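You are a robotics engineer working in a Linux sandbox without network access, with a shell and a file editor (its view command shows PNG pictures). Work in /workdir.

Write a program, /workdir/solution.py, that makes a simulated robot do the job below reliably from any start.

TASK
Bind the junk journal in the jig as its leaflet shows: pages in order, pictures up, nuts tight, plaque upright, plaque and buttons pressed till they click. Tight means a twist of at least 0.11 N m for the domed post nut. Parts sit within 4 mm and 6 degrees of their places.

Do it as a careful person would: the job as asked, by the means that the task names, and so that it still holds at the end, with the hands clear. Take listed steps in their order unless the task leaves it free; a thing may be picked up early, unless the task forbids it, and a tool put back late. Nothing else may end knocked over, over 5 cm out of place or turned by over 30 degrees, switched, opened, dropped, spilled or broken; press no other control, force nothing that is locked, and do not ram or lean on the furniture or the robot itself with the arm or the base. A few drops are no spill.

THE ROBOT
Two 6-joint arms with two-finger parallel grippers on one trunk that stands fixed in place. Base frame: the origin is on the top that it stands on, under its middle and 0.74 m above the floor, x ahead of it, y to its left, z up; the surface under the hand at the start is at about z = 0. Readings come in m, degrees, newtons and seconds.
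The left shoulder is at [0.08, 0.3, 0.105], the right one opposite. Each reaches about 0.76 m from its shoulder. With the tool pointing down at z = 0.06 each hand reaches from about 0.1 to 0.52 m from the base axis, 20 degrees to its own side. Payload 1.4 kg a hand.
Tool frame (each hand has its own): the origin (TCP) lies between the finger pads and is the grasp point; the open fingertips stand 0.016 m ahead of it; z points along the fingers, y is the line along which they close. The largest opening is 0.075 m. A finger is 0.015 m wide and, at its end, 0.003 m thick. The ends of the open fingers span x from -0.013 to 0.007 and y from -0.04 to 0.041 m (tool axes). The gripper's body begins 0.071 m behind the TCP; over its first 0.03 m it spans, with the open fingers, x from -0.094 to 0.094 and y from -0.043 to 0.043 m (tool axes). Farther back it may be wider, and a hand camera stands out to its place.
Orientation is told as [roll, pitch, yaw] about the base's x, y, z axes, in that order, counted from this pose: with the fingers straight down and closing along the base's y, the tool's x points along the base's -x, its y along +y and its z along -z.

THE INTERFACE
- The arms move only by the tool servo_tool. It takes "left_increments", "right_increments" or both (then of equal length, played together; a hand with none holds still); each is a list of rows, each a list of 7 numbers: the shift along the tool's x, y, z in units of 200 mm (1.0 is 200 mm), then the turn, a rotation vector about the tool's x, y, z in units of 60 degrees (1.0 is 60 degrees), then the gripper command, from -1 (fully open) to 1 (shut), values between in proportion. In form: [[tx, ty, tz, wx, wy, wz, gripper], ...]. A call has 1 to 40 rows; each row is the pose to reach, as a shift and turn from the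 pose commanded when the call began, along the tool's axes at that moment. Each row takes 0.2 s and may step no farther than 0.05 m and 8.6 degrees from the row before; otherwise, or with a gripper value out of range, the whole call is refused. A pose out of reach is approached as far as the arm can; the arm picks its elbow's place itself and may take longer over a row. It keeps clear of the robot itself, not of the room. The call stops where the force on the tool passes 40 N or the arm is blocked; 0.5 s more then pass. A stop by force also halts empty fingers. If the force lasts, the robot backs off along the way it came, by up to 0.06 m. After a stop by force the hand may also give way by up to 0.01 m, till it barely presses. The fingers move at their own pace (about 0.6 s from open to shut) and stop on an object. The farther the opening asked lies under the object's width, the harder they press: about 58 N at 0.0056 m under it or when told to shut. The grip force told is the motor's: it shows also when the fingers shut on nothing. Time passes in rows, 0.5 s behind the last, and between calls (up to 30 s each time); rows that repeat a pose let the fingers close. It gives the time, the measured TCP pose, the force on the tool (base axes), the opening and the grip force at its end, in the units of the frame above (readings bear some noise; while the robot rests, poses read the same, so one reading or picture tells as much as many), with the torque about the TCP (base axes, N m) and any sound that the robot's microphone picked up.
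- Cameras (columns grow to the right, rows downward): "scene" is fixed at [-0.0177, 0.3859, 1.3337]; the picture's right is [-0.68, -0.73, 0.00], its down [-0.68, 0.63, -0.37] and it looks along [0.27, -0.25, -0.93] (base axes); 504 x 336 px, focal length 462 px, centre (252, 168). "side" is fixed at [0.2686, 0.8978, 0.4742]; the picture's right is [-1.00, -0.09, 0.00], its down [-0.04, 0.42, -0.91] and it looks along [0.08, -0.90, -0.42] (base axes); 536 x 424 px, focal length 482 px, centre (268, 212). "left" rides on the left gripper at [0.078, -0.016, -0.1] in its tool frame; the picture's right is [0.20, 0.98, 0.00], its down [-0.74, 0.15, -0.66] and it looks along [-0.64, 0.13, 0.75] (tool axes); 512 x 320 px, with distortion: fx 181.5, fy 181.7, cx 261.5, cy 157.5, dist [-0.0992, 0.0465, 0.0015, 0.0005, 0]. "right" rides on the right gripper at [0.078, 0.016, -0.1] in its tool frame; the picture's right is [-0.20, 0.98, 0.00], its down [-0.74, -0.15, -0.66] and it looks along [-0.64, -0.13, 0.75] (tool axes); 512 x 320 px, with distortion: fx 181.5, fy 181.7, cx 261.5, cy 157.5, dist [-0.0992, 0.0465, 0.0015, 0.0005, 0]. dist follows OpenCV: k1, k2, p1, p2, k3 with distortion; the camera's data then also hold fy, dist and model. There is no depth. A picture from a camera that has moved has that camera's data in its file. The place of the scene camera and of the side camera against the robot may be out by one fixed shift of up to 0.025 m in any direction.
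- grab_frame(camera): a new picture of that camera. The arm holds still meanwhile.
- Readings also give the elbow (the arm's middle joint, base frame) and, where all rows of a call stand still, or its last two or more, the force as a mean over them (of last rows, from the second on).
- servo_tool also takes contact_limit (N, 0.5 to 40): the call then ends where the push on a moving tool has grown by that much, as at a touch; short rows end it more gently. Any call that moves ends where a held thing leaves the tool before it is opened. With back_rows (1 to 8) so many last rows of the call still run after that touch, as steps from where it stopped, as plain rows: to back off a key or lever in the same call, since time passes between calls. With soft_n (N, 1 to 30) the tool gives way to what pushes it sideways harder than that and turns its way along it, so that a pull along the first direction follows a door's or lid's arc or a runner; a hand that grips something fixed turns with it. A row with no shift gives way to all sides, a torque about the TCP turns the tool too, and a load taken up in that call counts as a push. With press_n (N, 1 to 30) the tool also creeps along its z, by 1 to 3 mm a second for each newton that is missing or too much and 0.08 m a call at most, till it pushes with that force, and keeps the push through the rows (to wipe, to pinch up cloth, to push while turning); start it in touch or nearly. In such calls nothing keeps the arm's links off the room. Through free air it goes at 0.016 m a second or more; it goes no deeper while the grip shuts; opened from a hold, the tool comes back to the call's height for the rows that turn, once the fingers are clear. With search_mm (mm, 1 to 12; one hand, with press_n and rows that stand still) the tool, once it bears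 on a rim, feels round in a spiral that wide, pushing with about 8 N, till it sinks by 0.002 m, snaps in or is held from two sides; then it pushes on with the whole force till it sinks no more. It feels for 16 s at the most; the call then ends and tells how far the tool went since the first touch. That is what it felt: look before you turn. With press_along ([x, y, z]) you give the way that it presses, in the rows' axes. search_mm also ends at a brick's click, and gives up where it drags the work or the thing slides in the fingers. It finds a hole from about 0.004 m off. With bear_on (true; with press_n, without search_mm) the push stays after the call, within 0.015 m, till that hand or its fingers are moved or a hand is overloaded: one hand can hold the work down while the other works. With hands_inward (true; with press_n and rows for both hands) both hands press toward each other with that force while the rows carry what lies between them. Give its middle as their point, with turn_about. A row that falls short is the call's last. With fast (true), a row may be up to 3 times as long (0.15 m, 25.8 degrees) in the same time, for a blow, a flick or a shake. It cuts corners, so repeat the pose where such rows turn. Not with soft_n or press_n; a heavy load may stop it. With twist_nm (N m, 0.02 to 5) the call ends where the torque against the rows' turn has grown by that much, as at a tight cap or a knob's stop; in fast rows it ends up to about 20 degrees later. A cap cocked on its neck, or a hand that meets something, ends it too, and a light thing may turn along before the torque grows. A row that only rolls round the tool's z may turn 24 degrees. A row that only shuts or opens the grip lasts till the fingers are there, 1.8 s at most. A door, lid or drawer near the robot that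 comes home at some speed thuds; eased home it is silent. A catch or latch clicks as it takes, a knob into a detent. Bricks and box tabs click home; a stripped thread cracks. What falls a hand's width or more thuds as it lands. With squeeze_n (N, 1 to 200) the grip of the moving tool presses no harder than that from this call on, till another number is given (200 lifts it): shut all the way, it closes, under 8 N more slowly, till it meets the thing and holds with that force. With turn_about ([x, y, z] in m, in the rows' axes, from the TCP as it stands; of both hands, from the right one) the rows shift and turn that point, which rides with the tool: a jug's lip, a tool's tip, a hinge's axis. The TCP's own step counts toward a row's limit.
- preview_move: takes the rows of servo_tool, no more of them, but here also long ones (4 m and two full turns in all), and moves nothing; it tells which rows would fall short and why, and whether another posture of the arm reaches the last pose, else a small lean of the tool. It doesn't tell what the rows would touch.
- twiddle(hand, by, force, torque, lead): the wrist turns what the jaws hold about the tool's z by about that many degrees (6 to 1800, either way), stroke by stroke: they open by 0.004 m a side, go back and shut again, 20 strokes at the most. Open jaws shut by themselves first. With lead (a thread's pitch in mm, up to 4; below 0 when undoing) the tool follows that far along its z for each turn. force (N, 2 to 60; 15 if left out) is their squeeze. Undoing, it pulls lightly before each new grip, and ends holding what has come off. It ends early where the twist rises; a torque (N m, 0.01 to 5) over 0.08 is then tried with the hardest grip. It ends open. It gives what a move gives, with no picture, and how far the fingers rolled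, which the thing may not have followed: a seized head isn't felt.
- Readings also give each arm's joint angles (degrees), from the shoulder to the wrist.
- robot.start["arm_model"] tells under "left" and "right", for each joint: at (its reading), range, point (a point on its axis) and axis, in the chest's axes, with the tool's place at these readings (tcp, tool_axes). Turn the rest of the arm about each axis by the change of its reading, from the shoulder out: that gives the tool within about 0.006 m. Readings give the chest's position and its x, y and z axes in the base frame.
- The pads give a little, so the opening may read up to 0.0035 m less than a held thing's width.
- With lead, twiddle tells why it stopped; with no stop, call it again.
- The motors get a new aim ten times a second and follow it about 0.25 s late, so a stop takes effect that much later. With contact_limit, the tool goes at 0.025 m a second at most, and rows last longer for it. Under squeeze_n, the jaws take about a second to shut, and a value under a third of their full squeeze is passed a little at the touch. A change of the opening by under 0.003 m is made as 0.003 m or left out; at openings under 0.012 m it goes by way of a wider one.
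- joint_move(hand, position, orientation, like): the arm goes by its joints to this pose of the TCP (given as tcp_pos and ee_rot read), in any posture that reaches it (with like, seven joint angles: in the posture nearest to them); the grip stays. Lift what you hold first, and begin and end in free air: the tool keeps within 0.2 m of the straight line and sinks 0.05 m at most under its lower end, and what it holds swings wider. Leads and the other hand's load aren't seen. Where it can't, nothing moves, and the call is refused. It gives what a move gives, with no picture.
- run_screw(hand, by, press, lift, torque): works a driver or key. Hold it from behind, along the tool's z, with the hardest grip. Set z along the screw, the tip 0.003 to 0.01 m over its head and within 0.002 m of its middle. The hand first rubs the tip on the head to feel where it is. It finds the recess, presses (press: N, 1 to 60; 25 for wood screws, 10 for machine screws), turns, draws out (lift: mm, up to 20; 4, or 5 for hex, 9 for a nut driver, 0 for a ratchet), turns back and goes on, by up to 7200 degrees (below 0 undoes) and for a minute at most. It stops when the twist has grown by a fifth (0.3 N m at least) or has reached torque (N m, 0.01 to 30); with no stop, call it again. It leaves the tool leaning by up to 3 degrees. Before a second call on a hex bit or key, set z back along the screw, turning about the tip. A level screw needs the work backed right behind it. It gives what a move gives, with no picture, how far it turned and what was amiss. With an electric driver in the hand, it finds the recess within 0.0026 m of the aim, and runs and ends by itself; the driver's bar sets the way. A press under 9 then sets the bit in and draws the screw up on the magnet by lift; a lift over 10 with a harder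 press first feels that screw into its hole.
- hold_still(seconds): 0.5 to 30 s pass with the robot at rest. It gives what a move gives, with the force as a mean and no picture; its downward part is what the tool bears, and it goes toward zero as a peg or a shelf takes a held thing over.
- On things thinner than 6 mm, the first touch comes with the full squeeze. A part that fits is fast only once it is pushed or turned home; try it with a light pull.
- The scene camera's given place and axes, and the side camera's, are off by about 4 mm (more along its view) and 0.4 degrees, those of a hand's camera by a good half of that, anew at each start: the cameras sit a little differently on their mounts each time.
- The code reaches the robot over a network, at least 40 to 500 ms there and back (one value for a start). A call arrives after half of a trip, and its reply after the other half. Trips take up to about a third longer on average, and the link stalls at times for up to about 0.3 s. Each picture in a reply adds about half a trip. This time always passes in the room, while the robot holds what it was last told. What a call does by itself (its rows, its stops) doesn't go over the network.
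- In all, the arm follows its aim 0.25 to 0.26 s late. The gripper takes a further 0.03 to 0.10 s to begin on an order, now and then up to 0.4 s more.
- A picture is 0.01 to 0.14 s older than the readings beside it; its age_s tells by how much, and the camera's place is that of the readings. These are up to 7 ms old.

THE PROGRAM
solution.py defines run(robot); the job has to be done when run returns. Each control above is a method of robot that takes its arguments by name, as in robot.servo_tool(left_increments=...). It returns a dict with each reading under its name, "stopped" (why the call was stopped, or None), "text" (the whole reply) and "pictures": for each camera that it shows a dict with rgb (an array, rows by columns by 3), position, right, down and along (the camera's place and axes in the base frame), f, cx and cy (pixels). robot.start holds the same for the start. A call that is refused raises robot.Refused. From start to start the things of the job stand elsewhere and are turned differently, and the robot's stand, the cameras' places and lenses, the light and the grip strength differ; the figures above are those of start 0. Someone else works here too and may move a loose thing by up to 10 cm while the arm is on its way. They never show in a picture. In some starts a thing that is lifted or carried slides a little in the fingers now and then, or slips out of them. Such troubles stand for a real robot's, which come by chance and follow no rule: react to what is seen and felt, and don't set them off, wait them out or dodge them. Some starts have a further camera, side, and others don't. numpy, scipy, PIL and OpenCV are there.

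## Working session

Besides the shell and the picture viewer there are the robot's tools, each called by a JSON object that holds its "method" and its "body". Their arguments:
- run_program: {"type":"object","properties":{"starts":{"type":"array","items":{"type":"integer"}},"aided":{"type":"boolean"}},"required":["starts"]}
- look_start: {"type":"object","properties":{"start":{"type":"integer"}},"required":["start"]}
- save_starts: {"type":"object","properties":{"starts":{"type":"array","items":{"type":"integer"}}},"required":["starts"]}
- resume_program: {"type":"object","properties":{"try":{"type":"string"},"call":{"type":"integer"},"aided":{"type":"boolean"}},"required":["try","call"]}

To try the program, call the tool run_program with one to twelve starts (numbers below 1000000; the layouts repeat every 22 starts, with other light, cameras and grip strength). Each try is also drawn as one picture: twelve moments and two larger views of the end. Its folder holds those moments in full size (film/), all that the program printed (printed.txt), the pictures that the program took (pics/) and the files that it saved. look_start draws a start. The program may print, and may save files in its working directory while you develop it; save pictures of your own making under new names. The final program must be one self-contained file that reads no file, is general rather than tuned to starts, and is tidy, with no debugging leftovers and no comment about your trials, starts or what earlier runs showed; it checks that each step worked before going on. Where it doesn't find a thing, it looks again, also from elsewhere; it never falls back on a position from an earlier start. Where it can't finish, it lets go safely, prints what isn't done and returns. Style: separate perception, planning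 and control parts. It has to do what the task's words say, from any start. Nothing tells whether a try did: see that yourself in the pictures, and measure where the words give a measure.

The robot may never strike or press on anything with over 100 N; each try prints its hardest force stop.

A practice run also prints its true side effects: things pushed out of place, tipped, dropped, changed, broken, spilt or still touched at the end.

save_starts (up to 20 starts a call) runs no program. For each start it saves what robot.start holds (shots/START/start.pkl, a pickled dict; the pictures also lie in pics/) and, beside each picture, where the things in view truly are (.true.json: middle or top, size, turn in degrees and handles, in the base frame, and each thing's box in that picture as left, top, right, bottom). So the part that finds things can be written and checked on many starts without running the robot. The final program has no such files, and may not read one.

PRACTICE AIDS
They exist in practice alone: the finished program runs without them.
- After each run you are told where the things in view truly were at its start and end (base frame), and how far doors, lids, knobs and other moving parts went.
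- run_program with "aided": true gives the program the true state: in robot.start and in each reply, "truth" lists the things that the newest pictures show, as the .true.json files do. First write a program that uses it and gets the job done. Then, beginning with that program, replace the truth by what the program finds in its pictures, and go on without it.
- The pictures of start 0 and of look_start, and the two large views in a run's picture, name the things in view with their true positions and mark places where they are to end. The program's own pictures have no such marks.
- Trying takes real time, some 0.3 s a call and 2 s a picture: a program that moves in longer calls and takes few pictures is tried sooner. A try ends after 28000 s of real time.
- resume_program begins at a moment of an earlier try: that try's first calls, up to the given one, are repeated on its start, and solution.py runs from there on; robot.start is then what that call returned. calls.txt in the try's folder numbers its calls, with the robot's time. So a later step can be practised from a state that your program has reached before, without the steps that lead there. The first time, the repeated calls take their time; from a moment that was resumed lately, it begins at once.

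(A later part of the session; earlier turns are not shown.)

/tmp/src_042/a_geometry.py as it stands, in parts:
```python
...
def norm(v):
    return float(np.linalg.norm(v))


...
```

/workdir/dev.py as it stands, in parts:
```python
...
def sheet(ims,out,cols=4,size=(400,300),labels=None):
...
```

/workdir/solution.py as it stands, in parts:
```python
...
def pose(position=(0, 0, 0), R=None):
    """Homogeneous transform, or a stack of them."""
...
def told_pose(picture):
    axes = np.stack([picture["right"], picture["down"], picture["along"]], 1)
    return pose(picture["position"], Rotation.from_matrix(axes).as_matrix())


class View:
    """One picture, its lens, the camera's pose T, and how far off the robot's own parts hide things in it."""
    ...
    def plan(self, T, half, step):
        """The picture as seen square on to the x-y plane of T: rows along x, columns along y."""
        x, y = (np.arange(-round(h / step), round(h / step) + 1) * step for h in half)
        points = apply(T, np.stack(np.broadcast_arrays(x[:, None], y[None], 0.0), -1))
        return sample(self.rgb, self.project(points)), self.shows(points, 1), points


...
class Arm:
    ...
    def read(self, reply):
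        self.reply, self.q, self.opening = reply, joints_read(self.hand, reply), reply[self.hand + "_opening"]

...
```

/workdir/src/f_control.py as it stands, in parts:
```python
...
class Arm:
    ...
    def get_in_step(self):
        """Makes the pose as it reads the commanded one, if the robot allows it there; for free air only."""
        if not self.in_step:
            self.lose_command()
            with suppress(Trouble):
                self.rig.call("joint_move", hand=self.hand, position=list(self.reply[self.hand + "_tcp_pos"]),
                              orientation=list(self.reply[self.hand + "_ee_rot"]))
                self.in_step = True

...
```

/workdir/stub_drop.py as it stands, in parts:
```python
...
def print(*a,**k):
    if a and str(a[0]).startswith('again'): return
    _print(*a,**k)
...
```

{"method": "run_program", "body": {"starts": [120,121,122,123,124,125,126,127,128,129,130,131]}}

```text
start 120: the program ran to its end; ended at 2127 s after 865 calls; force stops 0; side effects: none; picture: runs/042_start120/film.png
truly, at the start (base frame, m): blue card page middle [0.335, -0.074, 0.098], turned -67.0 degrees; ledger page middle [0.194, -0.133, 0.074], turned -67.0 degrees; red card page middle [0.405, -0.044, 0.11], turned -67.0 degrees; green card page middle [0.288, -0.093, 0.09], turned -67.0 degrees; ledger page middle [0.217, -0.123, 0.078], turned -67.0 degrees; pink card page middle [0.382, -0.054, 0.106], turned -67.0 degrees; ledger page middle [0.241, -0.113, 0.082], turned -67.0 degrees; yellow card page middle [0.311, -0.083, 0.094], turned -67.0 degrees; purple card page middle [0.358, -0.064, 0.102], turned -67.0 degrees; ledger page middle [0.264, -0.103, 0.086], turned -67.0 degrees; front cover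 middle [0.428, -0.035, 0.117], turned -67.0 degrees; spine strip middle [0.368, 0.292, 0.018], turned -95.0 degrees; brass washer middle [0.401, 0.209, 0.018], turned 85.0 degrees; brass washer middle [0.356, 0.213, 0.018], turned 85.0 degrees; domed post nut middle [0.442, 0.387, 0.009], turned -137.0 degrees; snap button middle [0.158, 0.3, 0.004], turned -112.0 degrees
truly, at the end (base frame, m): blue card page middle [0.271, 0.092, 0.044], turned -89.0 degrees; ledger page middle [0.271, 0.092, 0.045], turned -89.0 degrees; red card page middle [0.271, 0.092, 0.046], turned -89.0 degrees; green card page middle [0.271, 0.092, 0.047], turned -89.0 degrees; ledger page middle [0.271, 0.092, 0.048], turned -89.0 degrees; pink card page middle [0.271, 0.092, 0.049], turned -89.0 degrees; ledger page middle [0.27, 0.092, 0.05], turned -89.0 degrees; yellow card page middle [0.271, 0.092, 0.051], turned -89.0 degrees; purple card page middle [0.27, 0.092, 0.052], turned -89.0 degrees; ledger page middle [0.27, 0.092, 0.053], turned -89.0 degrees; front cover middle [0.27, 0.091, 0.057], turned -90.0 degrees; spine strip middle [0.27, 0.128, 0.06], turned -90.0 degrees; brass washer middle [0.23, 0.128, 0.063], turned 124.0 degrees; brass washer middle [0.311, 0.128, 0.063], turned 130.0 degrees; domed post nut middle [0.23, 0.128, 0.072], turned -96.0 degrees; snap button middle [0.23, 0.08, 0.062], turned 38.0 degrees
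The journal is bound.

start 121: the program ran to its end; ended at 2215 s after 895 calls; force stops 0; side effects: none; picture: runs/042_start121/film.png
truly, at the start (base frame, m): blue card page middle [0.326, -0.123, 0.098], turned -80.0 degrees; ledger page middle [0.176, -0.15, 0.074], turned -80.0 degrees; red card page middle [0.402, -0.11, 0.11], turned -80.0 degrees; green card page middle [0.276, -0.132, 0.09], turned -80.0 degrees; ledger page middle [0.201, -0.146, 0.078], turned -80.0 degrees; pink card page middle [0.376, -0.114, 0.106], turned -80.0 degrees; ledger page middle [0.226, -0.141, 0.082], turned -80.0 degrees; yellow card page middle [0.301, -0.128, 0.094], turned -80.0 degrees; purple card page middle [0.351, -0.119, 0.102], turned -80.0 degrees; ledger page middle [0.251, -0.137, 0.086], turned -80.0 degrees; front cover middle [0.426, -0.105, 0.117], turned -80.0 degrees; spine strip middle [0.383, 0.381, 0.018], turned -92.0 degrees; brass washer middle [0.42, 0.299, 0.018], turned 88.0 degrees; brass washer middle [0.375, 0.301, 0.018], turned 88.0 degrees; domed post nut middle [0.384, 0.057, 0.009], turned 167.0 degrees; snap button middle [0.131, 0.366, 0.004], turned -175.0 degrees
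truly, at the end (base frame, m): blue card page middle [0.27, 0.143, 0.044], turned -90.0 degrees; ledger page middle [0.27, 0.143, 0.045], turned -90.0 degrees; green card page middle [0.269, 0.143, 0.047], turned -90.0 degrees; ledger page middle [0.27, 0.143, 0.048], turned -90.0 degrees; pink card page middle [0.269, 0.143, 0.049], turned -90.0 degrees; ledger page middle [0.269, 0.143, 0.05], turned -90.0 degrees; yellow card page middle [0.27, 0.143, 0.051], turned -90.0 degrees; purple card page middle [0.27, 0.143, 0.052], turned -90.0 degrees; ledger page middle [0.27, 0.142, 0.053], turned -89.0 degrees; front cover middle [0.27, 0.141, 0.057], turned -90.0 degrees; spine strip middle [0.27, 0.179, 0.06], turned -90.0 degrees; brass washer middle [0.23, 0.178, 0.063], turned 148.0 degrees; brass washer middle [0.309, 0.179, 0.063], turned 162.0 degrees; domed post nut middle [0.23, 0.178, 0.072], turned 87.0 degrees; snap button middle [0.262, 0.131, 0.062], turned 63.0 degrees; domed post nut middle [0.31, 0.178, 0.072], turned -54.0 degrees
The journal is bound.

start 122: the program ran to its end; ended at 2347 s after 914 calls; force stops 0; side effects: none; picture: runs/042_start122/film.png
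truly, at the start (base frame, m): blue card page middle [0.344, -0.148, 0.098], turned -90.0 degrees; ledger page middle [0.191, -0.149, 0.074], turned -90.0 degrees; red card page middle [0.421, -0.147, 0.11], turned -90.0 degrees; green card page middle [0.293, -0.148, 0.09], turned -90.0 degrees; ledger page middle [0.217, -0.149, 0.078], turned -90.0 degrees; pink card page middle [0.395, -0.147, 0.106], turned -90.0 degrees; ledger page middle [0.242, -0.149, 0.082], turned -90.0 degrees; yellow card page middle [0.319, -0.148, 0.094], turned -90.0 degrees; purple card page middle [0.37, -0.148, 0.102], turned -90.0 degrees; ledger page middle [0.268, -0.149, 0.086], turned -90.0 degrees; front cover middle [0.445, -0.147, 0.117], turned -90.0 degrees; spine strip middle [0.313, 0.363, 0.018], turned -99.0 degrees; brass washer middle [0.34, 0.278, 0.018], turned 81.0 degrees; brass washer middle [0.296, 0.285, 0.018], turned 81.0 degrees; domed post nut middle [0.449, 0.222, 0.009], turned -147.0 degrees; snap button middle [0.39, 0.118, 0.004], turned -126.0 degrees
truly, at the end (base frame, m): blue card page middle [0.269, 0.093, 0.044], turned -90.0 degrees; ledger page middle [0.269, 0.093, 0.045], turned -90.0 degrees; red card page middle [0.269, 0.093, 0.046], turned -90.0 degrees; green card page middle [0.269, 0.093, 0.047], turned -90.0 degrees; ledger page middle [0.269, 0.093, 0.048], turned -90.0 degrees; pink card page middle [0.269, 0.093, 0.049], turned -90.0 degrees; ledger page middle [0.27, 0.093, 0.05], turned -91.0 degrees; yellow card page middle [0.27, 0.093, 0.051], turned -90.0 degrees; purple card page middle [0.27, 0.092, 0.052], turned -90.0 degrees; ledger page middle [0.27, 0.093, 0.053], turned -89.0 degrees; front cover middle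 [0.27, 0.091, 0.057], turned -90.0 degrees; spine strip middle [0.27, 0.129, 0.06], turned -90.0 degrees; brass washer middle [0.23, 0.129, 0.063], turned 125.0 degrees; brass washer middle [0.31, 0.128, 0.063], turned 121.0 degrees; domed post nut middle [0.31, 0.129, 0.072], turned -7.0 degrees; snap button middle [0.262, 0.081, 0.062], turned -65.0 degrees
The journal is bound.

start 123: the program ran to its end; ended at 2670 s after 1002 calls; force stops 0; side effects: none; picture: runs/042_start123/film.png
truly, at the start (base frame, m): blue card page middle [0.294, -0.16, 0.098], turned -85.0 degrees; ledger page middle [0.142, -0.172, 0.074], turned -85.0 degrees; red card page middle [0.37, -0.154, 0.11], turned -85.0 degrees; green card page middle [0.243, -0.164, 0.09], turned -85.0 degrees; ledger page middle [0.167, -0.17, 0.078], turned -85.0 degrees; pink card page middle [0.345, -0.156, 0.106], turned -85.0 degrees; ledger page middle [0.192, -0.168, 0.082], turned -85.0 degrees; yellow card page middle [0.269, -0.162, 0.094], turned -85.0 degrees; purple card page middle [0.319, -0.158, 0.102], turned -85.0 degrees; ledger page middle [0.218, -0.166, 0.086], turned -85.0 degrees; front cover middle [0.395, -0.152, 0.117], turned -85.0 degrees; spine strip middle [0.346, 0.291, 0.018], turned -77.0 degrees; brass washer middle [0.403, 0.223, 0.018], turned 103.0 degrees; brass washer middle [0.359, 0.212, 0.018], turned 103.0 degrees; domed post nut middle [0.466, 0.06, 0.009], turned -151.0 degrees; snap button middle [0.422, 0.248, 0.012], turned -52.0 degrees
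truly, at the end (base frame, m): blue card page middle [0.319, 0.042, 0.044], turned -90.0 degrees; ledger page middle [0.32, 0.042, 0.045], turned -90.0 degrees; red card page middle [0.32, 0.042, 0.046], turned -90.0 degrees; green card page middle [0.32, 0.042, 0.047], turned -90.0 degrees; ledger page middle [0.319, 0.042, 0.048], turned -90.0 degrees; pink card page middle [0.319, 0.042, 0.049], turned -90.0 degrees; ledger page middle [0.319, 0.042, 0.05], turned -90.0 degrees; yellow card page middle [0.319, 0.042, 0.051], turned -90.0 degrees; purple card page middle [0.319, 0.042, 0.052], turned -90.0 degrees; ledger page middle [0.319, 0.042, 0.053], turned -90.0 degrees; front cover middle [0.32, 0.04, 0.057], turned -90.0 degrees; spine strip middle [0.32, 0.078, 0.06], turned -90.0 degrees; brass washer middle [0.279, 0.078, 0.063], turned 158.0 degrees; brass washer middle [0.359, 0.078, 0.063], turned -160.0 degrees; domed post nut middle [0.279, 0.078, 0.072], turned 83.0 degrees; snap button middle [0.312, 0.03, 0.062], turned -6.0 degrees
The journal is bound.

start 124: the program ran to its end; ended at 2506 s after 952 calls; force stops 0; side effects: none; picture: runs/042_start124/film.png
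truly, at the start (base frame, m): blue card page middle [0.367, -0.414, 0.098], turned -73.0 degrees; ledger page middle [0.221, -0.459, 0.074], turned -73.0 degrees; red card page middle [0.44, -0.392, 0.11], turned -73.0 degrees; green card page middle [0.319, -0.429, 0.09], turned -73.0 degrees; ledger page middle [0.245, -0.452, 0.078], turned -73.0 degrees; pink card page middle [0.416, -0.399, 0.106], turned -73.0 degrees; ledger page middle [0.27, -0.444, 0.082], turned -73.0 degrees; yellow card page middle [0.343, -0.422, 0.094], turned -73.0 degrees; purple card page middle [0.392, -0.407, 0.102], turned -73.0 degrees; ledger page middle [0.294, -0.437, 0.086], turned -73.0 degrees; front cover middle [0.464, -0.385, 0.117], turned -73.0 degrees; spine strip middle [0.258, 0.094, 0.018], turned -56.0 degrees; brass washer middle [0.336, 0.05, 0.018], turned 124.0 degrees; brass washer middle [0.298, 0.025, 0.018], turned 124.0 degrees; domed post nut middle [0.129, -0.21, 0.009], turned 37.0 degrees; snap button middle [0.456, -0.126, 0.004], turned 120.0 degrees
truly, at the end (base frame, m): blue card page middle [0.319, -0.157, 0.044], turned -90.0 degrees; ledger page middle [0.319, -0.157, 0.045], turned -90.0 degrees; red card page middle [0.319, -0.157, 0.046], turned -90.0 degrees; green card page middle [0.319, -0.157, 0.047], turned -90.0 degrees; ledger page middle [0.319, -0.157, 0.048], turned -90.0 degrees; pink card page middle [0.319, -0.157, 0.049], turned -90.0 degrees; ledger page middle [0.319, -0.157, 0.05], turned -90.0 degrees; yellow card page middle [0.318, -0.157, 0.051], turned -90.0 degrees; purple card page middle [0.319, -0.157, 0.052], turned -90.0 degrees; ledger page middle [0.319, -0.157, 0.053], turned -90.0 degrees; front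 cover middle [0.319, -0.159, 0.057], turned -90.0 degrees; spine strip middle [0.319, -0.121, 0.06], turned -91.0 degrees; brass washer middle [0.279, -0.121, 0.063], turned 95.0 degrees; brass washer middle [0.36, -0.121, 0.063], turned 47.0 degrees; domed post nut middle [0.359, -0.121, 0.072], turned -50.0 degrees; snap button middle [0.311, -0.169, 0.062], turned -119.0 degrees
again, because the left arm can't go straight there
The journal is bound.

start 125: the program ran to its end; ended at 2174 s after 922 calls; force stops 0; side effects: none; picture: runs/042_start125/film.png
truly, at the start (base frame, m): blue card page middle [0.37, -0.511, 0.098], turned -88.0 degrees; ledger page middle [0.217, -0.515, 0.074], turned -88.0 degrees; red card page middle [0.447, -0.508, 0.11], turned -88.0 degrees; green card page middle [0.319, -0.512, 0.09], turned -88.0 degrees; ledger page middle [0.243, -0.515, 0.078], turned -88.0 degrees; pink card page middle [0.421, -0.509, 0.106], turned -88.0 degrees; ledger page middle [0.268, -0.514, 0.082], turned -88.0 degrees; yellow card page middle [0.345, -0.512, 0.094], turned -88.0 degrees; purple card page middle [0.396, -0.51, 0.102], turned -88.0 degrees; ledger page middle [0.294, -0.513, 0.086], turned -88.0 degrees; front cover middle [0.471, -0.508, 0.117], turned -88.0 degrees; spine strip middle [0.417, -0.059, 0.018], turned -100.0 degrees; brass washer middle [0.442, -0.145, 0.018], turned 80.0 degrees; brass washer middle [0.398, -0.137, 0.018], turned 80.0 degrees; domed post nut middle [0.187, -0.06, 0.009], turned 100.0 degrees; snap button middle [0.108, -0.024, 0.004], turned -147.0 degrees
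truly, at the end (base frame, m): blue card page middle [0.32, -0.257, 0.044], turned -89.0 degrees; ledger page middle [0.321, -0.257, 0.045], turned -90.0 degrees; red card page middle [0.32, -0.257, 0.046], turned -90.0 degrees; green card page middle [0.32, -0.257, 0.047], turned -90.0 degrees; ledger page middle [0.321, -0.257, 0.048], turned -90.0 degrees; pink card page middle [0.32, -0.257, 0.049], turned -90.0 degrees; ledger page middle [0.32, -0.257, 0.05], turned -90.0 degrees; yellow card page middle [0.32, -0.257, 0.051], turned -90.0 degrees; purple card page middle [0.32, -0.257, 0.052], turned -90.0 degrees; ledger page middle [0.32, -0.258, 0.053], turned -90.0 degrees; front cover middle [0.32, -0.259, 0.057], turned -90.0 degrees; spine strip middle [0.32, -0.221, 0.06], turned -90.0 degrees; brass washer middle [0.28, -0.222, 0.063], turned -175.0 degrees; brass washer middle [0.36, -0.222, 0.063], turned 174.0 degrees; domed post nut middle [0.28, -0.222, 0.072], turned 156.0 degrees; snap button middle [0.312, -0.269, 0.062], turned 168.0 degrees
The journal is bound.

start 126: the program ran to its end; ended at 1906 s after 865 calls; force stops 0; side effects: none; picture: runs/042_start126/film.png
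truly, at the start (base frame, m): blue card page middle [0.332, -0.163, 0.098], turned -108.0 degrees; ledger page middle [0.186, -0.116, 0.074], turned -108.0 degrees; red card page middle [0.404, -0.186, 0.11], turned -108.0 degrees; green card page middle [0.283, -0.147, 0.09], turned -108.0 degrees; ledger page middle [0.21, -0.124, 0.078], turned -108.0 degrees; pink card page middle [0.38, -0.178, 0.106], turned -108.0 degrees; ledger page middle [0.234, -0.132, 0.082], turned -108.0 degrees; yellow card page middle [0.307, -0.155, 0.094], turned -108.0 degrees; purple card page middle [0.356, -0.17, 0.102], turned -108.0 degrees; ledger page middle [0.259, -0.139, 0.086], turned -108.0 degrees; front cover middle [0.428, -0.194, 0.117], turned -108.0 degrees; spine strip middle [0.41, 0.275, 0.018], turned -90.0 degrees; brass washer middle [0.45, 0.195, 0.018], turned 90.0 degrees; brass washer middle [0.405, 0.195, 0.018], turned 90.0 degrees; domed post nut middle [0.307, 0.196, 0.017], turned 146.0 degrees; snap button middle [0.206, 0.026, 0.004], turned 23.0 degrees
truly, at the end (base frame, m): blue card page middle [0.32, 0.042, 0.044], turned -90.0 degrees; ledger page middle [0.32, 0.042, 0.045], turned -90.0 degrees; red card page middle [0.32, 0.042, 0.046], turned -90.0 degrees; green card page middle [0.32, 0.042, 0.047], turned -90.0 degrees; ledger page middle [0.32, 0.042, 0.048], turned -90.0 degrees; pink card page middle [0.32, 0.042, 0.049], turned -90.0 degrees; ledger page middle [0.32, 0.042, 0.05], turned -90.0 degrees; yellow card page middle [0.32, 0.042, 0.051], turned -90.0 degrees; purple card page middle [0.319, 0.042, 0.052], turned -91.0 degrees; ledger page middle [0.32, 0.042, 0.053], turned -90.0 degrees; front cover middle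 [0.32, 0.04, 0.057], turned -90.0 degrees; spine strip middle [0.32, 0.078, 0.06], turned -90.0 degrees; brass washer middle [0.28, 0.078, 0.063], turned 134.0 degrees; brass washer middle [0.36, 0.078, 0.063], turned -165.0 degrees; domed post nut middle [0.36, 0.078, 0.072], turned 72.0 degrees; snap button middle [0.28, 0.03, 0.062], turned -126.0 degrees
The journal is bound.

start 127: the program ran to its end; ended at 2076 s after 908 calls; force stops 0; side effects: none; picture: runs/042_start127/film.png
truly, at the start (base frame, m): blue card page middle [0.321, -0.144, 0.098], turned -93.0 degrees; ledger page middle [0.168, -0.137, 0.074], turned -93.0 degrees; red card page middle [0.398, -0.147, 0.11], turned -93.0 degrees; green card page middle [0.27, -0.141, 0.09], turned -93.0 degrees; ledger page middle [0.194, -0.138, 0.078], turned -93.0 degrees; pink card page middle [0.372, -0.146, 0.106], turned -93.0 degrees; ledger page middle [0.219, -0.139, 0.082], turned -93.0 degrees; yellow card page middle [0.296, -0.143, 0.094], turned -93.0 degrees; purple card page middle [0.347, -0.145, 0.102], turned -93.0 degrees; ledger page middle [0.245, -0.14, 0.086], turned -93.0 degrees; front cover middle [0.422, -0.148, 0.117], turned -93.0 degrees; spine strip middle [0.364, 0.353, 0.018], turned -91.0 degrees; brass washer middle [0.403, 0.272, 0.018], turned 89.0 degrees; brass washer middle [0.358, 0.273, 0.018], turned 89.0 degrees; domed post nut middle [0.186, 0.319, 0.01], turned 89.0 degrees; snap button middle [0.187, 0.097, 0.004], turned 136.0 degrees
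truly, at the end (base frame, m): blue card page middle [0.319, 0.143, 0.044], turned -91.0 degrees; ledger page middle [0.319, 0.143, 0.045], turned -91.0 degrees; red card page middle [0.319, 0.143, 0.046], turned -91.0 degrees; green card page middle [0.319, 0.143, 0.047], turned -91.0 degrees; ledger page middle [0.319, 0.143, 0.048], turned -91.0 degrees; pink card page middle [0.319, 0.143, 0.049], turned -91.0 degrees; ledger page middle [0.319, 0.143, 0.05], turned -91.0 degrees; yellow card page middle [0.319, 0.143, 0.051], turned -91.0 degrees; purple card page middle [0.32, 0.143, 0.052], turned -91.0 degrees; ledger page middle [0.32, 0.143, 0.053], turned -91.0 degrees; front cover middle [0.319, 0.14, 0.057], turned -91.0 degrees; spine strip middle [0.32, 0.179, 0.06], turned -91.0 degrees; brass washer middle [0.28, 0.178, 0.063], turned 147.0 degrees; brass washer middle [0.361, 0.178, 0.063], turned 162.0 degrees; domed post nut middle [0.361, 0.178, 0.072], turned 65.0 degrees; snap button middle [0.311, 0.13, 0.062], turned -164.0 degrees
again, because the fingers missed the plaque
The journal is bound.

start 128: the program ran to its end; ended at 2270 s after 841 calls; force stops 0; side effects: none; picture: runs/042_start128/film.png
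truly, at the start (base frame, m): blue card page middle [0.326, -0.1, 0.098], turned -87.0 degrees; ledger page middle [0.173, -0.109, 0.074], turned -87.0 degrees; red card page middle [0.402, -0.096, 0.11], turned -87.0 degrees; green card page middle [0.275, -0.103, 0.09], turned -87.0 degrees; ledger page middle [0.199, -0.108, 0.078], turned -87.0 degrees; pink card page middle [0.377, -0.097, 0.106], turned -87.0 degrees; ledger page middle [0.224, -0.106, 0.082], turned -87.0 degrees; yellow card page middle [0.301, -0.102, 0.094], turned -87.0 degrees; purple card page middle [0.352, -0.099, 0.102], turned -87.0 degrees; ledger page middle [0.25, -0.105, 0.086], turned -87.0 degrees; front cover middle [0.427, -0.095, 0.117], turned -87.0 degrees; spine strip middle [0.377, 0.342, 0.018], turned -93.0 degrees; brass washer middle [0.413, 0.26, 0.018], turned 87.0 degrees; brass washer middle [0.368, 0.263, 0.018], turned 87.0 degrees; domed post nut middle [0.423, 0.051, 0.009], turned 43.0 degrees; snap button middle [0.405, 0.0, 0.004], turned -12.0 degrees
truly, at the end (base frame, m): blue card page middle [0.319, 0.142, 0.044], turned -90.0 degrees; ledger page middle [0.319, 0.142, 0.045], turned -90.0 degrees; red card page middle [0.319, 0.142, 0.046], turned -90.0 degrees; green card page middle [0.319, 0.142, 0.047], turned -90.0 degrees; ledger page middle [0.319, 0.142, 0.048], turned -90.0 degrees; pink card page middle [0.319, 0.142, 0.049], turned -90.0 degrees; ledger page middle [0.318, 0.142, 0.05], turned -90.0 degrees; yellow card page middle [0.319, 0.142, 0.051], turned -90.0 degrees; purple card page middle [0.318, 0.142, 0.052], turned -90.0 degrees; ledger page middle [0.318, 0.142, 0.053], turned -90.0 degrees; front cover middle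 [0.319, 0.14, 0.057], turned -90.0 degrees; spine strip middle [0.319, 0.178, 0.06], turned -91.0 degrees; brass washer middle [0.279, 0.178, 0.063], turned 146.0 degrees; brass washer middle [0.36, 0.178, 0.063], turned 161.0 degrees; domed post nut middle [0.36, 0.178, 0.072], turned 45.0 degrees; snap button middle [0.278, 0.131, 0.062], turned -72.0 degrees
The journal is bound.

start 129: the program ran to its end; ended at 2036 s after 888 calls; force stops 0; side effects: none; picture: runs/042_start129/film.png
truly, at the start (base frame, m): blue card page middle [0.33, -0.171, 0.098], turned -94.0 degrees; ledger page middle [0.177, -0.159, 0.074], turned -94.0 degrees; red card page middle [0.406, -0.176, 0.11], turned -94.0 degrees; green card page middle [0.279, -0.167, 0.09], turned -94.0 degrees; ledger page middle [0.203, -0.161, 0.078], turned -94.0 degrees; pink card page middle [0.381, -0.174, 0.106], turned -94.0 degrees; ledger page middle [0.228, -0.163, 0.082], turned -94.0 degrees; yellow card page middle [0.305, -0.169, 0.094], turned -94.0 degrees; purple card page middle [0.355, -0.172, 0.102], turned -94.0 degrees; ledger page middle [0.254, -0.165, 0.086], turned -94.0 degrees; front cover middle [0.431, -0.178, 0.117], turned -94.0 degrees; spine strip middle [0.441, 0.239, 0.018], turned -91.0 degrees; brass washer middle [0.48, 0.159, 0.018], turned 89.0 degrees; brass washer middle [0.435, 0.16, 0.018], turned 89.0 degrees; domed post nut middle [0.466, 0.024, 0.009], turned 160.0 degrees; snap button middle [0.156, 0.06, 0.004], turned -18.0 degrees
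truly, at the end (base frame, m): blue card page middle [0.32, 0.042, 0.044], turned -89.0 degrees; ledger page middle [0.32, 0.043, 0.045], turned -90.0 degrees; green card page middle [0.32, 0.043, 0.047], turned -90.0 degrees; ledger page middle [0.32, 0.043, 0.048], turned -90.0 degrees; pink card page middle [0.32, 0.043, 0.049], turned -89.0 degrees; ledger page middle [0.32, 0.043, 0.05], turned -90.0 degrees; yellow card page middle [0.32, 0.043, 0.051], turned -90.0 degrees; purple card page middle [0.32, 0.043, 0.052], turned -90.0 degrees; ledger page middle [0.32, 0.043, 0.053], turned -90.0 degrees; front cover middle [0.32, 0.041, 0.057], turned -90.0 degrees; spine strip middle [0.32, 0.079, 0.06], turned -90.0 degrees; brass washer middle [0.279, 0.078, 0.063], turned -23.0 degrees; brass washer middle [0.36, 0.078, 0.063], turned -168.0 degrees; domed post nut middle [0.28, 0.079, 0.072], turned -11.0 degrees; snap button middle [0.28, 0.03, 0.062], turned 102.0 degrees; domed post nut middle [0.36, 0.079, 0.072], turned 109.0 degrees
The journal is bound.

start 130: the program ran to its end; ended at 2346 s after 967 calls; force stops 0; side effects: none; picture: runs/042_start130/film.png
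truly, at the start (base frame, m): blue card page middle [0.343, -0.153, 0.098], turned -75.0 degrees; ledger page middle [0.195, -0.193, 0.074], turned -75.0 degrees; red card page middle [0.417, -0.132, 0.11], turned -75.0 degrees; green card page middle [0.294, -0.166, 0.09], turned -75.0 degrees; ledger page middle [0.22, -0.187, 0.078], turned -75.0 degrees; pink card page middle [0.392, -0.139, 0.106], turned -75.0 degrees; ledger page middle [0.244, -0.18, 0.082], turned -75.0 degrees; yellow card page middle [0.318, -0.159, 0.094], turned -75.0 degrees; purple card page middle [0.367, -0.146, 0.102], turned -75.0 degrees; ledger page middle [0.269, -0.173, 0.086], turned -75.0 degrees; front cover middle [0.44, -0.126, 0.117], turned -75.0 degrees; spine strip middle [0.35, 0.303, 0.018], turned -96.0 degrees; brass washer middle [0.382, 0.219, 0.018], turned 84.0 degrees; brass washer middle [0.338, 0.224, 0.018], turned 84.0 degrees; domed post nut middle [0.196, -0.018, 0.009], turned -132.0 degrees; snap button middle [0.349, 0.38, 0.004], turned -2.0 degrees
truly, at the end (base frame, m): blue card page middle [0.269, 0.092, 0.044], turned -90.0 degrees; ledger page middle [0.27, 0.092, 0.045], turned -90.0 degrees; red card page middle [0.269, 0.092, 0.046], turned -90.0 degrees; green card page middle [0.269, 0.092, 0.047], turned -90.0 degrees; ledger page middle [0.27, 0.092, 0.048], turned -90.0 degrees; pink card page middle [0.269, 0.092, 0.049], turned -90.0 degrees; ledger page middle [0.269, 0.092, 0.05], turned -90.0 degrees; yellow card page middle [0.27, 0.092, 0.051], turned -90.0 degrees; purple card page middle [0.27, 0.092, 0.052], turned -90.0 degrees; ledger page middle [0.27, 0.092, 0.053], turned -90.0 degrees; front cover middle [0.27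, 0.09, 0.057], turned -90.0 degrees; spine strip middle [0.27, 0.128, 0.06], turned -90.0 degrees; brass washer middle [0.23, 0.128, 0.063], turned 124.0 degrees; brass washer middle [0.31, 0.128, 0.063], turned 142.0 degrees; domed post nut middle [0.23, 0.128, 0.072], turned -96.0 degrees; snap button middle [0.262, 0.08, 0.062], turned 43.0 degrees
again, because the plaque isn't where it was
The journal is bound.

start 131: the program ran to its end; ended at 2017 s after 898 calls; force stops 0; side effects: none; picture: runs/042_start131/film.png
truly, at the start (base frame, m): blue card page middle [0.292, -0.133, 0.098], turned -83.0 degrees; ledger page middle [0.14, -0.151, 0.074], turned -83.0 degrees; red card page middle [0.368, -0.124, 0.11], turned -83.0 degrees; green card page middle [0.241, -0.139, 0.09], turned -83.0 degrees; ledger page middle [0.165, -0.148, 0.078], turned -83.0 degrees; pink card page middle [0.342, -0.127, 0.106], turned -83.0 degrees; ledger page middle [0.19, -0.145, 0.082], turned -83.0 degrees; yellow card page middle [0.266, -0.136, 0.094], turned -83.0 degrees; purple card page middle [0.317, -0.13, 0.102], turned -83.0 degrees; ledger page middle [0.216, -0.142, 0.086], turned -83.0 degrees; front cover middle [0.392, -0.121, 0.117], turned -83.0 degrees; spine strip middle [0.342, 0.411, 0.018], turned -87.0 degrees; brass washer middle [0.386, 0.333, 0.018], turned 93.0 degrees; brass washer middle [0.341, 0.331, 0.018], turned 93.0 degrees; domed post nut middle [0.227, 0.221, 0.009], turned -5.0 degrees; snap button middle [0.475, 0.324, 0.004], turned 4.0 degrees
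truly, at the end (base frame, m): blue card page middle [0.32, 0.142, 0.044], turned -90.0 degrees; ledger page middle [0.32, 0.142, 0.045], turned -90.0 degrees; red card page middle [0.32, 0.142, 0.046], turned -90.0 degrees; green card page middle [0.32, 0.142, 0.047], turned -90.0 degrees; ledger page middle [0.319, 0.142, 0.048], turned -90.0 degrees; pink card page middle [0.319, 0.142, 0.049], turned -90.0 degrees; ledger page middle [0.32, 0.142, 0.05], turned -90.0 degrees; yellow card page middle [0.321, 0.142, 0.051], turned -90.0 degrees; purple card page middle [0.319, 0.142, 0.052], turned -90.0 degrees; ledger page middle [0.32, 0.142, 0.053], turned -90.0 degrees; front cover middle [0.319, 0.14, 0.057], turned -90.0 degrees; spine strip middle [0.319, 0.178, 0.06], turned -90.0 degrees; brass washer middle [0.279, 0.178, 0.063], turned 153.0 degrees; brass washer middle [0.36, 0.178, 0.063], turned 166.0 degrees; domed post nut middle [0.28, 0.178, 0.072], turned -117.0 degrees; snap button middle [0.311, 0.13, 0.062], turned 66.0 degrees
again, because the cover sheet doesn't lie flat on the stack
The journal is bound.
```

```bash
cd /workdir; cmp solution.py /tmp/solution_042.py && cmp solution.py runs/042_start120/solution.py && echo same; ls runs/042_start120 runs/042_start120/film; ls runs/042_start120/pics | tail -6; tail -5 runs/042_start120/calls.txt; for s in $(seq 120 131); do echo "$s: $(cat runs/042_start$s/printed.txt | tr '\n' '|')"; done
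```

```text
same
runs/042_start120:
calls.txt
film
film.png
pics
printed.txt
solution.py

runs/042_start120/film:
00_0s.png
01_57s.png
02_115s.png
03_201s.png
04_330s.png
05_515s.png
06_713s.png
07_937s.png
08_1159s.png
09_1434s.png
10_1776s.png
11_2127s.png
912_left.json
912_left.png
922_left.json
922_left.png
929_left.json
929_left.png
861 2116.8 s servo_tool
862 2119.0 s servo_tool
863 2119.2 s grab_frame
864 2126.1 s servo_tool
865 2127.2 s servo_tool
120: The journal is bound.|
121: The journal is bound.|
122: The journal is bound.|
123: The journal is bound.|
124: again, because the left arm can't go straight there|The journal is bound.|
125: The journal is bound.|
126: The journal is bound.|
127: again, because the fingers missed the plaque|The journal is bound.|
128: The journal is bound.|
129: The journal is bound.|
130: again, because the plaque isn't where it was|The journal is bound.|
131: again, because the cover sheet doesn't lie flat on the stack|The journal is bound.|
```

View /workdir/runs/042_start120/film.png

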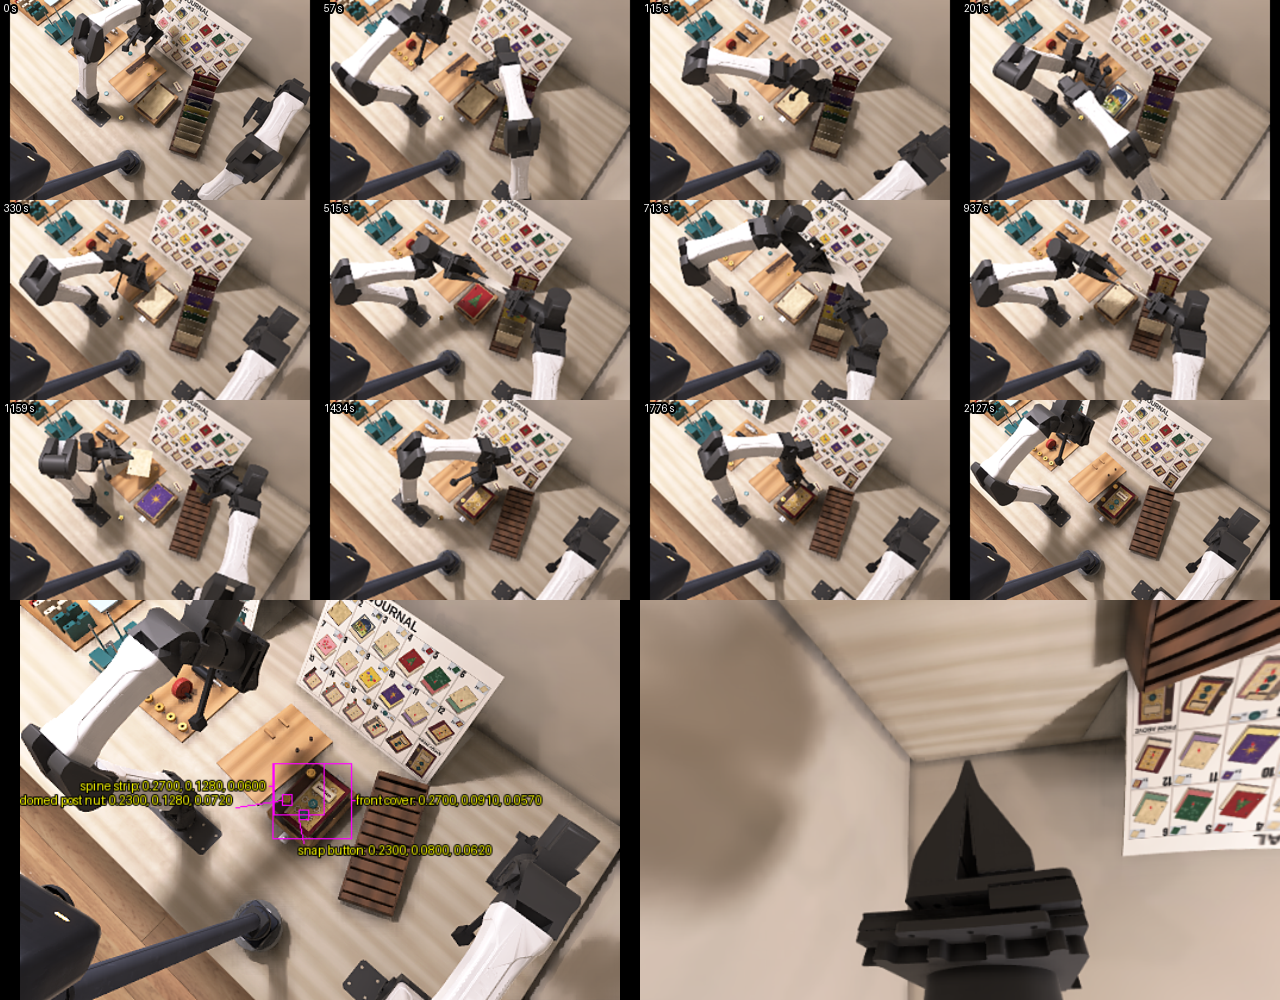

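```bash
cd /workdir && cat > t83.py <<'E'
import glob,json,cv2,numpy as np,dev
ns={};exec(open('solution.py').read(),ns);globals().update({k:v for k,v in ns.items() if k[0]!='_'})
J={120:(.27,.09),121:(.27,.14),122:(.27,.09),123:(.32,.04),124:(.32,-.16),125:(.32,-.26),126:(.32,.04),127:(.32,.14),128:(.32,.14),129:(.32,.04),130:(.27,.09),131:(.32,.14)}
def load(f):
    p=json.load(open(f[:-3]+'json'));p['rgb']=cv2.imread(f)[...,::-1]
    return View(p,told_pose(p),np.array([[9,9,9,.01]]))
def top(v,s,step=0.0005):
    return v.plan(pose((*J[s],0.062)),(0.1,0.08),step)[0][::-1,::-1,::-1].astype(np.uint8)
def files(s):
    return sorted((f for f in glob.glob(f'runs/042_start{s}/pics/*.png') if f.endswith(('left.png','right.png'))),key=lambda f:int(f.split('/')[-1].split('_')[0]))
if __name__=='__main__':
    ims=[top(load(files(s)[-1]),s) for s in J]
    dev.sheet(ims,'v/a.png',6,(320,400),[str(s) for s in J])
E
python t83.py
```

```text
(no output)
```

View /workdir/v/a.png

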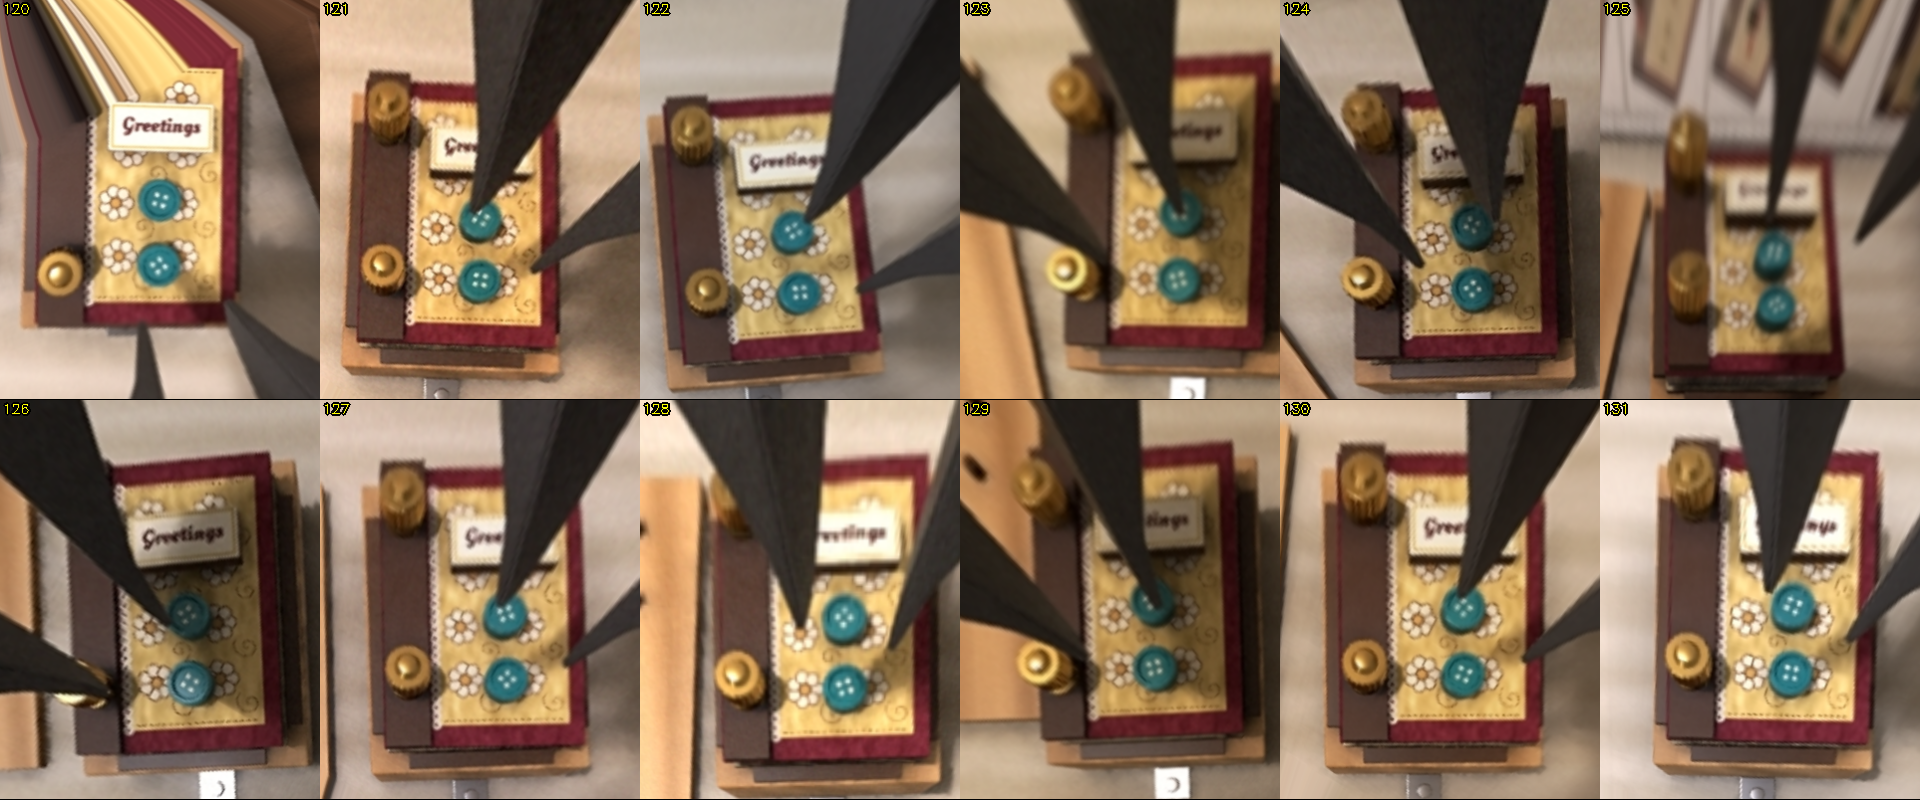

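```bash
cd /workdir && cat > t84.py <<'E'
from t83 import *
rows=[]
for s in J:
    groups=[];last=None
    for f in files(s):
        p=json.load(open(f[:-3]+'json'));c=np.array(p['position']);key=(f.split('_')[-1],tuple((c*200).round()))
        if last is not None and key[0]==last[0] and norm(c-lastc)<0.004: groups[-1].append(f)
        else: groups.append([f])
        last,lastc=key,c
    watch=[g for g in groups if len(g)>=4 and norm(np.array(json.load(open(g[0][:-3]+'json'))['position'])[:2]-J[s])<0.13 and json.load(open(g[0][:-3]+'json'))['along'][2]<-0.6][:11]
    print(s,len(watch),[len(g) for g in watch])
    ims=[cv2.resize(top(load(g[-1]),s,0.001),(96,120),interpolation=cv2.INTER_AREA) for g in watch]
    ims+=[np.zeros((120,96,3),np.uint8)]*(11-len(ims))
    row=np.hstack(ims);cv2.putText(row,str(s),(2,12),0,0.45,(0,255,255),1);rows.append(row)
cv2.imwrite('v/b.png',np.hstack([np.vstack(rows[:6]),np.zeros((720,12,3),np.uint8),np.vstack(rows[6:])]))
ends=[cv2.imread(sorted(glob.glob(f'runs/042_start{s}/film/*.png'))[-1]) for s in J]
dev.sheet(ends,'v/c.png',4,(480,320),[str(s) for s in J])
E
python t84.py
```

```text
120 11 [5, 5, 5, 5, 5, 5, 5, 8, 5, 5, 5]
121 11 [5, 5, 5, 6, 7, 6, 9, 5, 5, 5, 6]
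122 11 [7, 5, 9, 7, 5, 5, 5, 11, 7, 6, 6]
123 11 [6, 7, 6, 8, 6, 5, 5, 5, 6, 7, 8]
124 11 [6, 9, 9, 12, 5, 9, 18, 6, 5, 6, 5]
125 11 [5, 6, 7, 7, 5, 6, 5, 6, 5, 8, 8]
126 11 [8, 6, 10, 6, 7, 8, 6, 6, 7, 6, 7]
127 11 [6, 8, 9, 7, 7, 5, 6, 6, 5, 5, 6]
128 11 [6, 6, 5, 5, 5, 6, 8, 5, 7, 5, 5]
129 11 [5, 9, 8, 16, 5, 5, 5, 5, 5, 5, 5]
130 11 [5, 5, 5, 8, 6, 5, 7, 5, 5, 6, 8]
131 11 [5, 7, 6, 5, 5, 7, 5, 6, 6, 8, 9]
```

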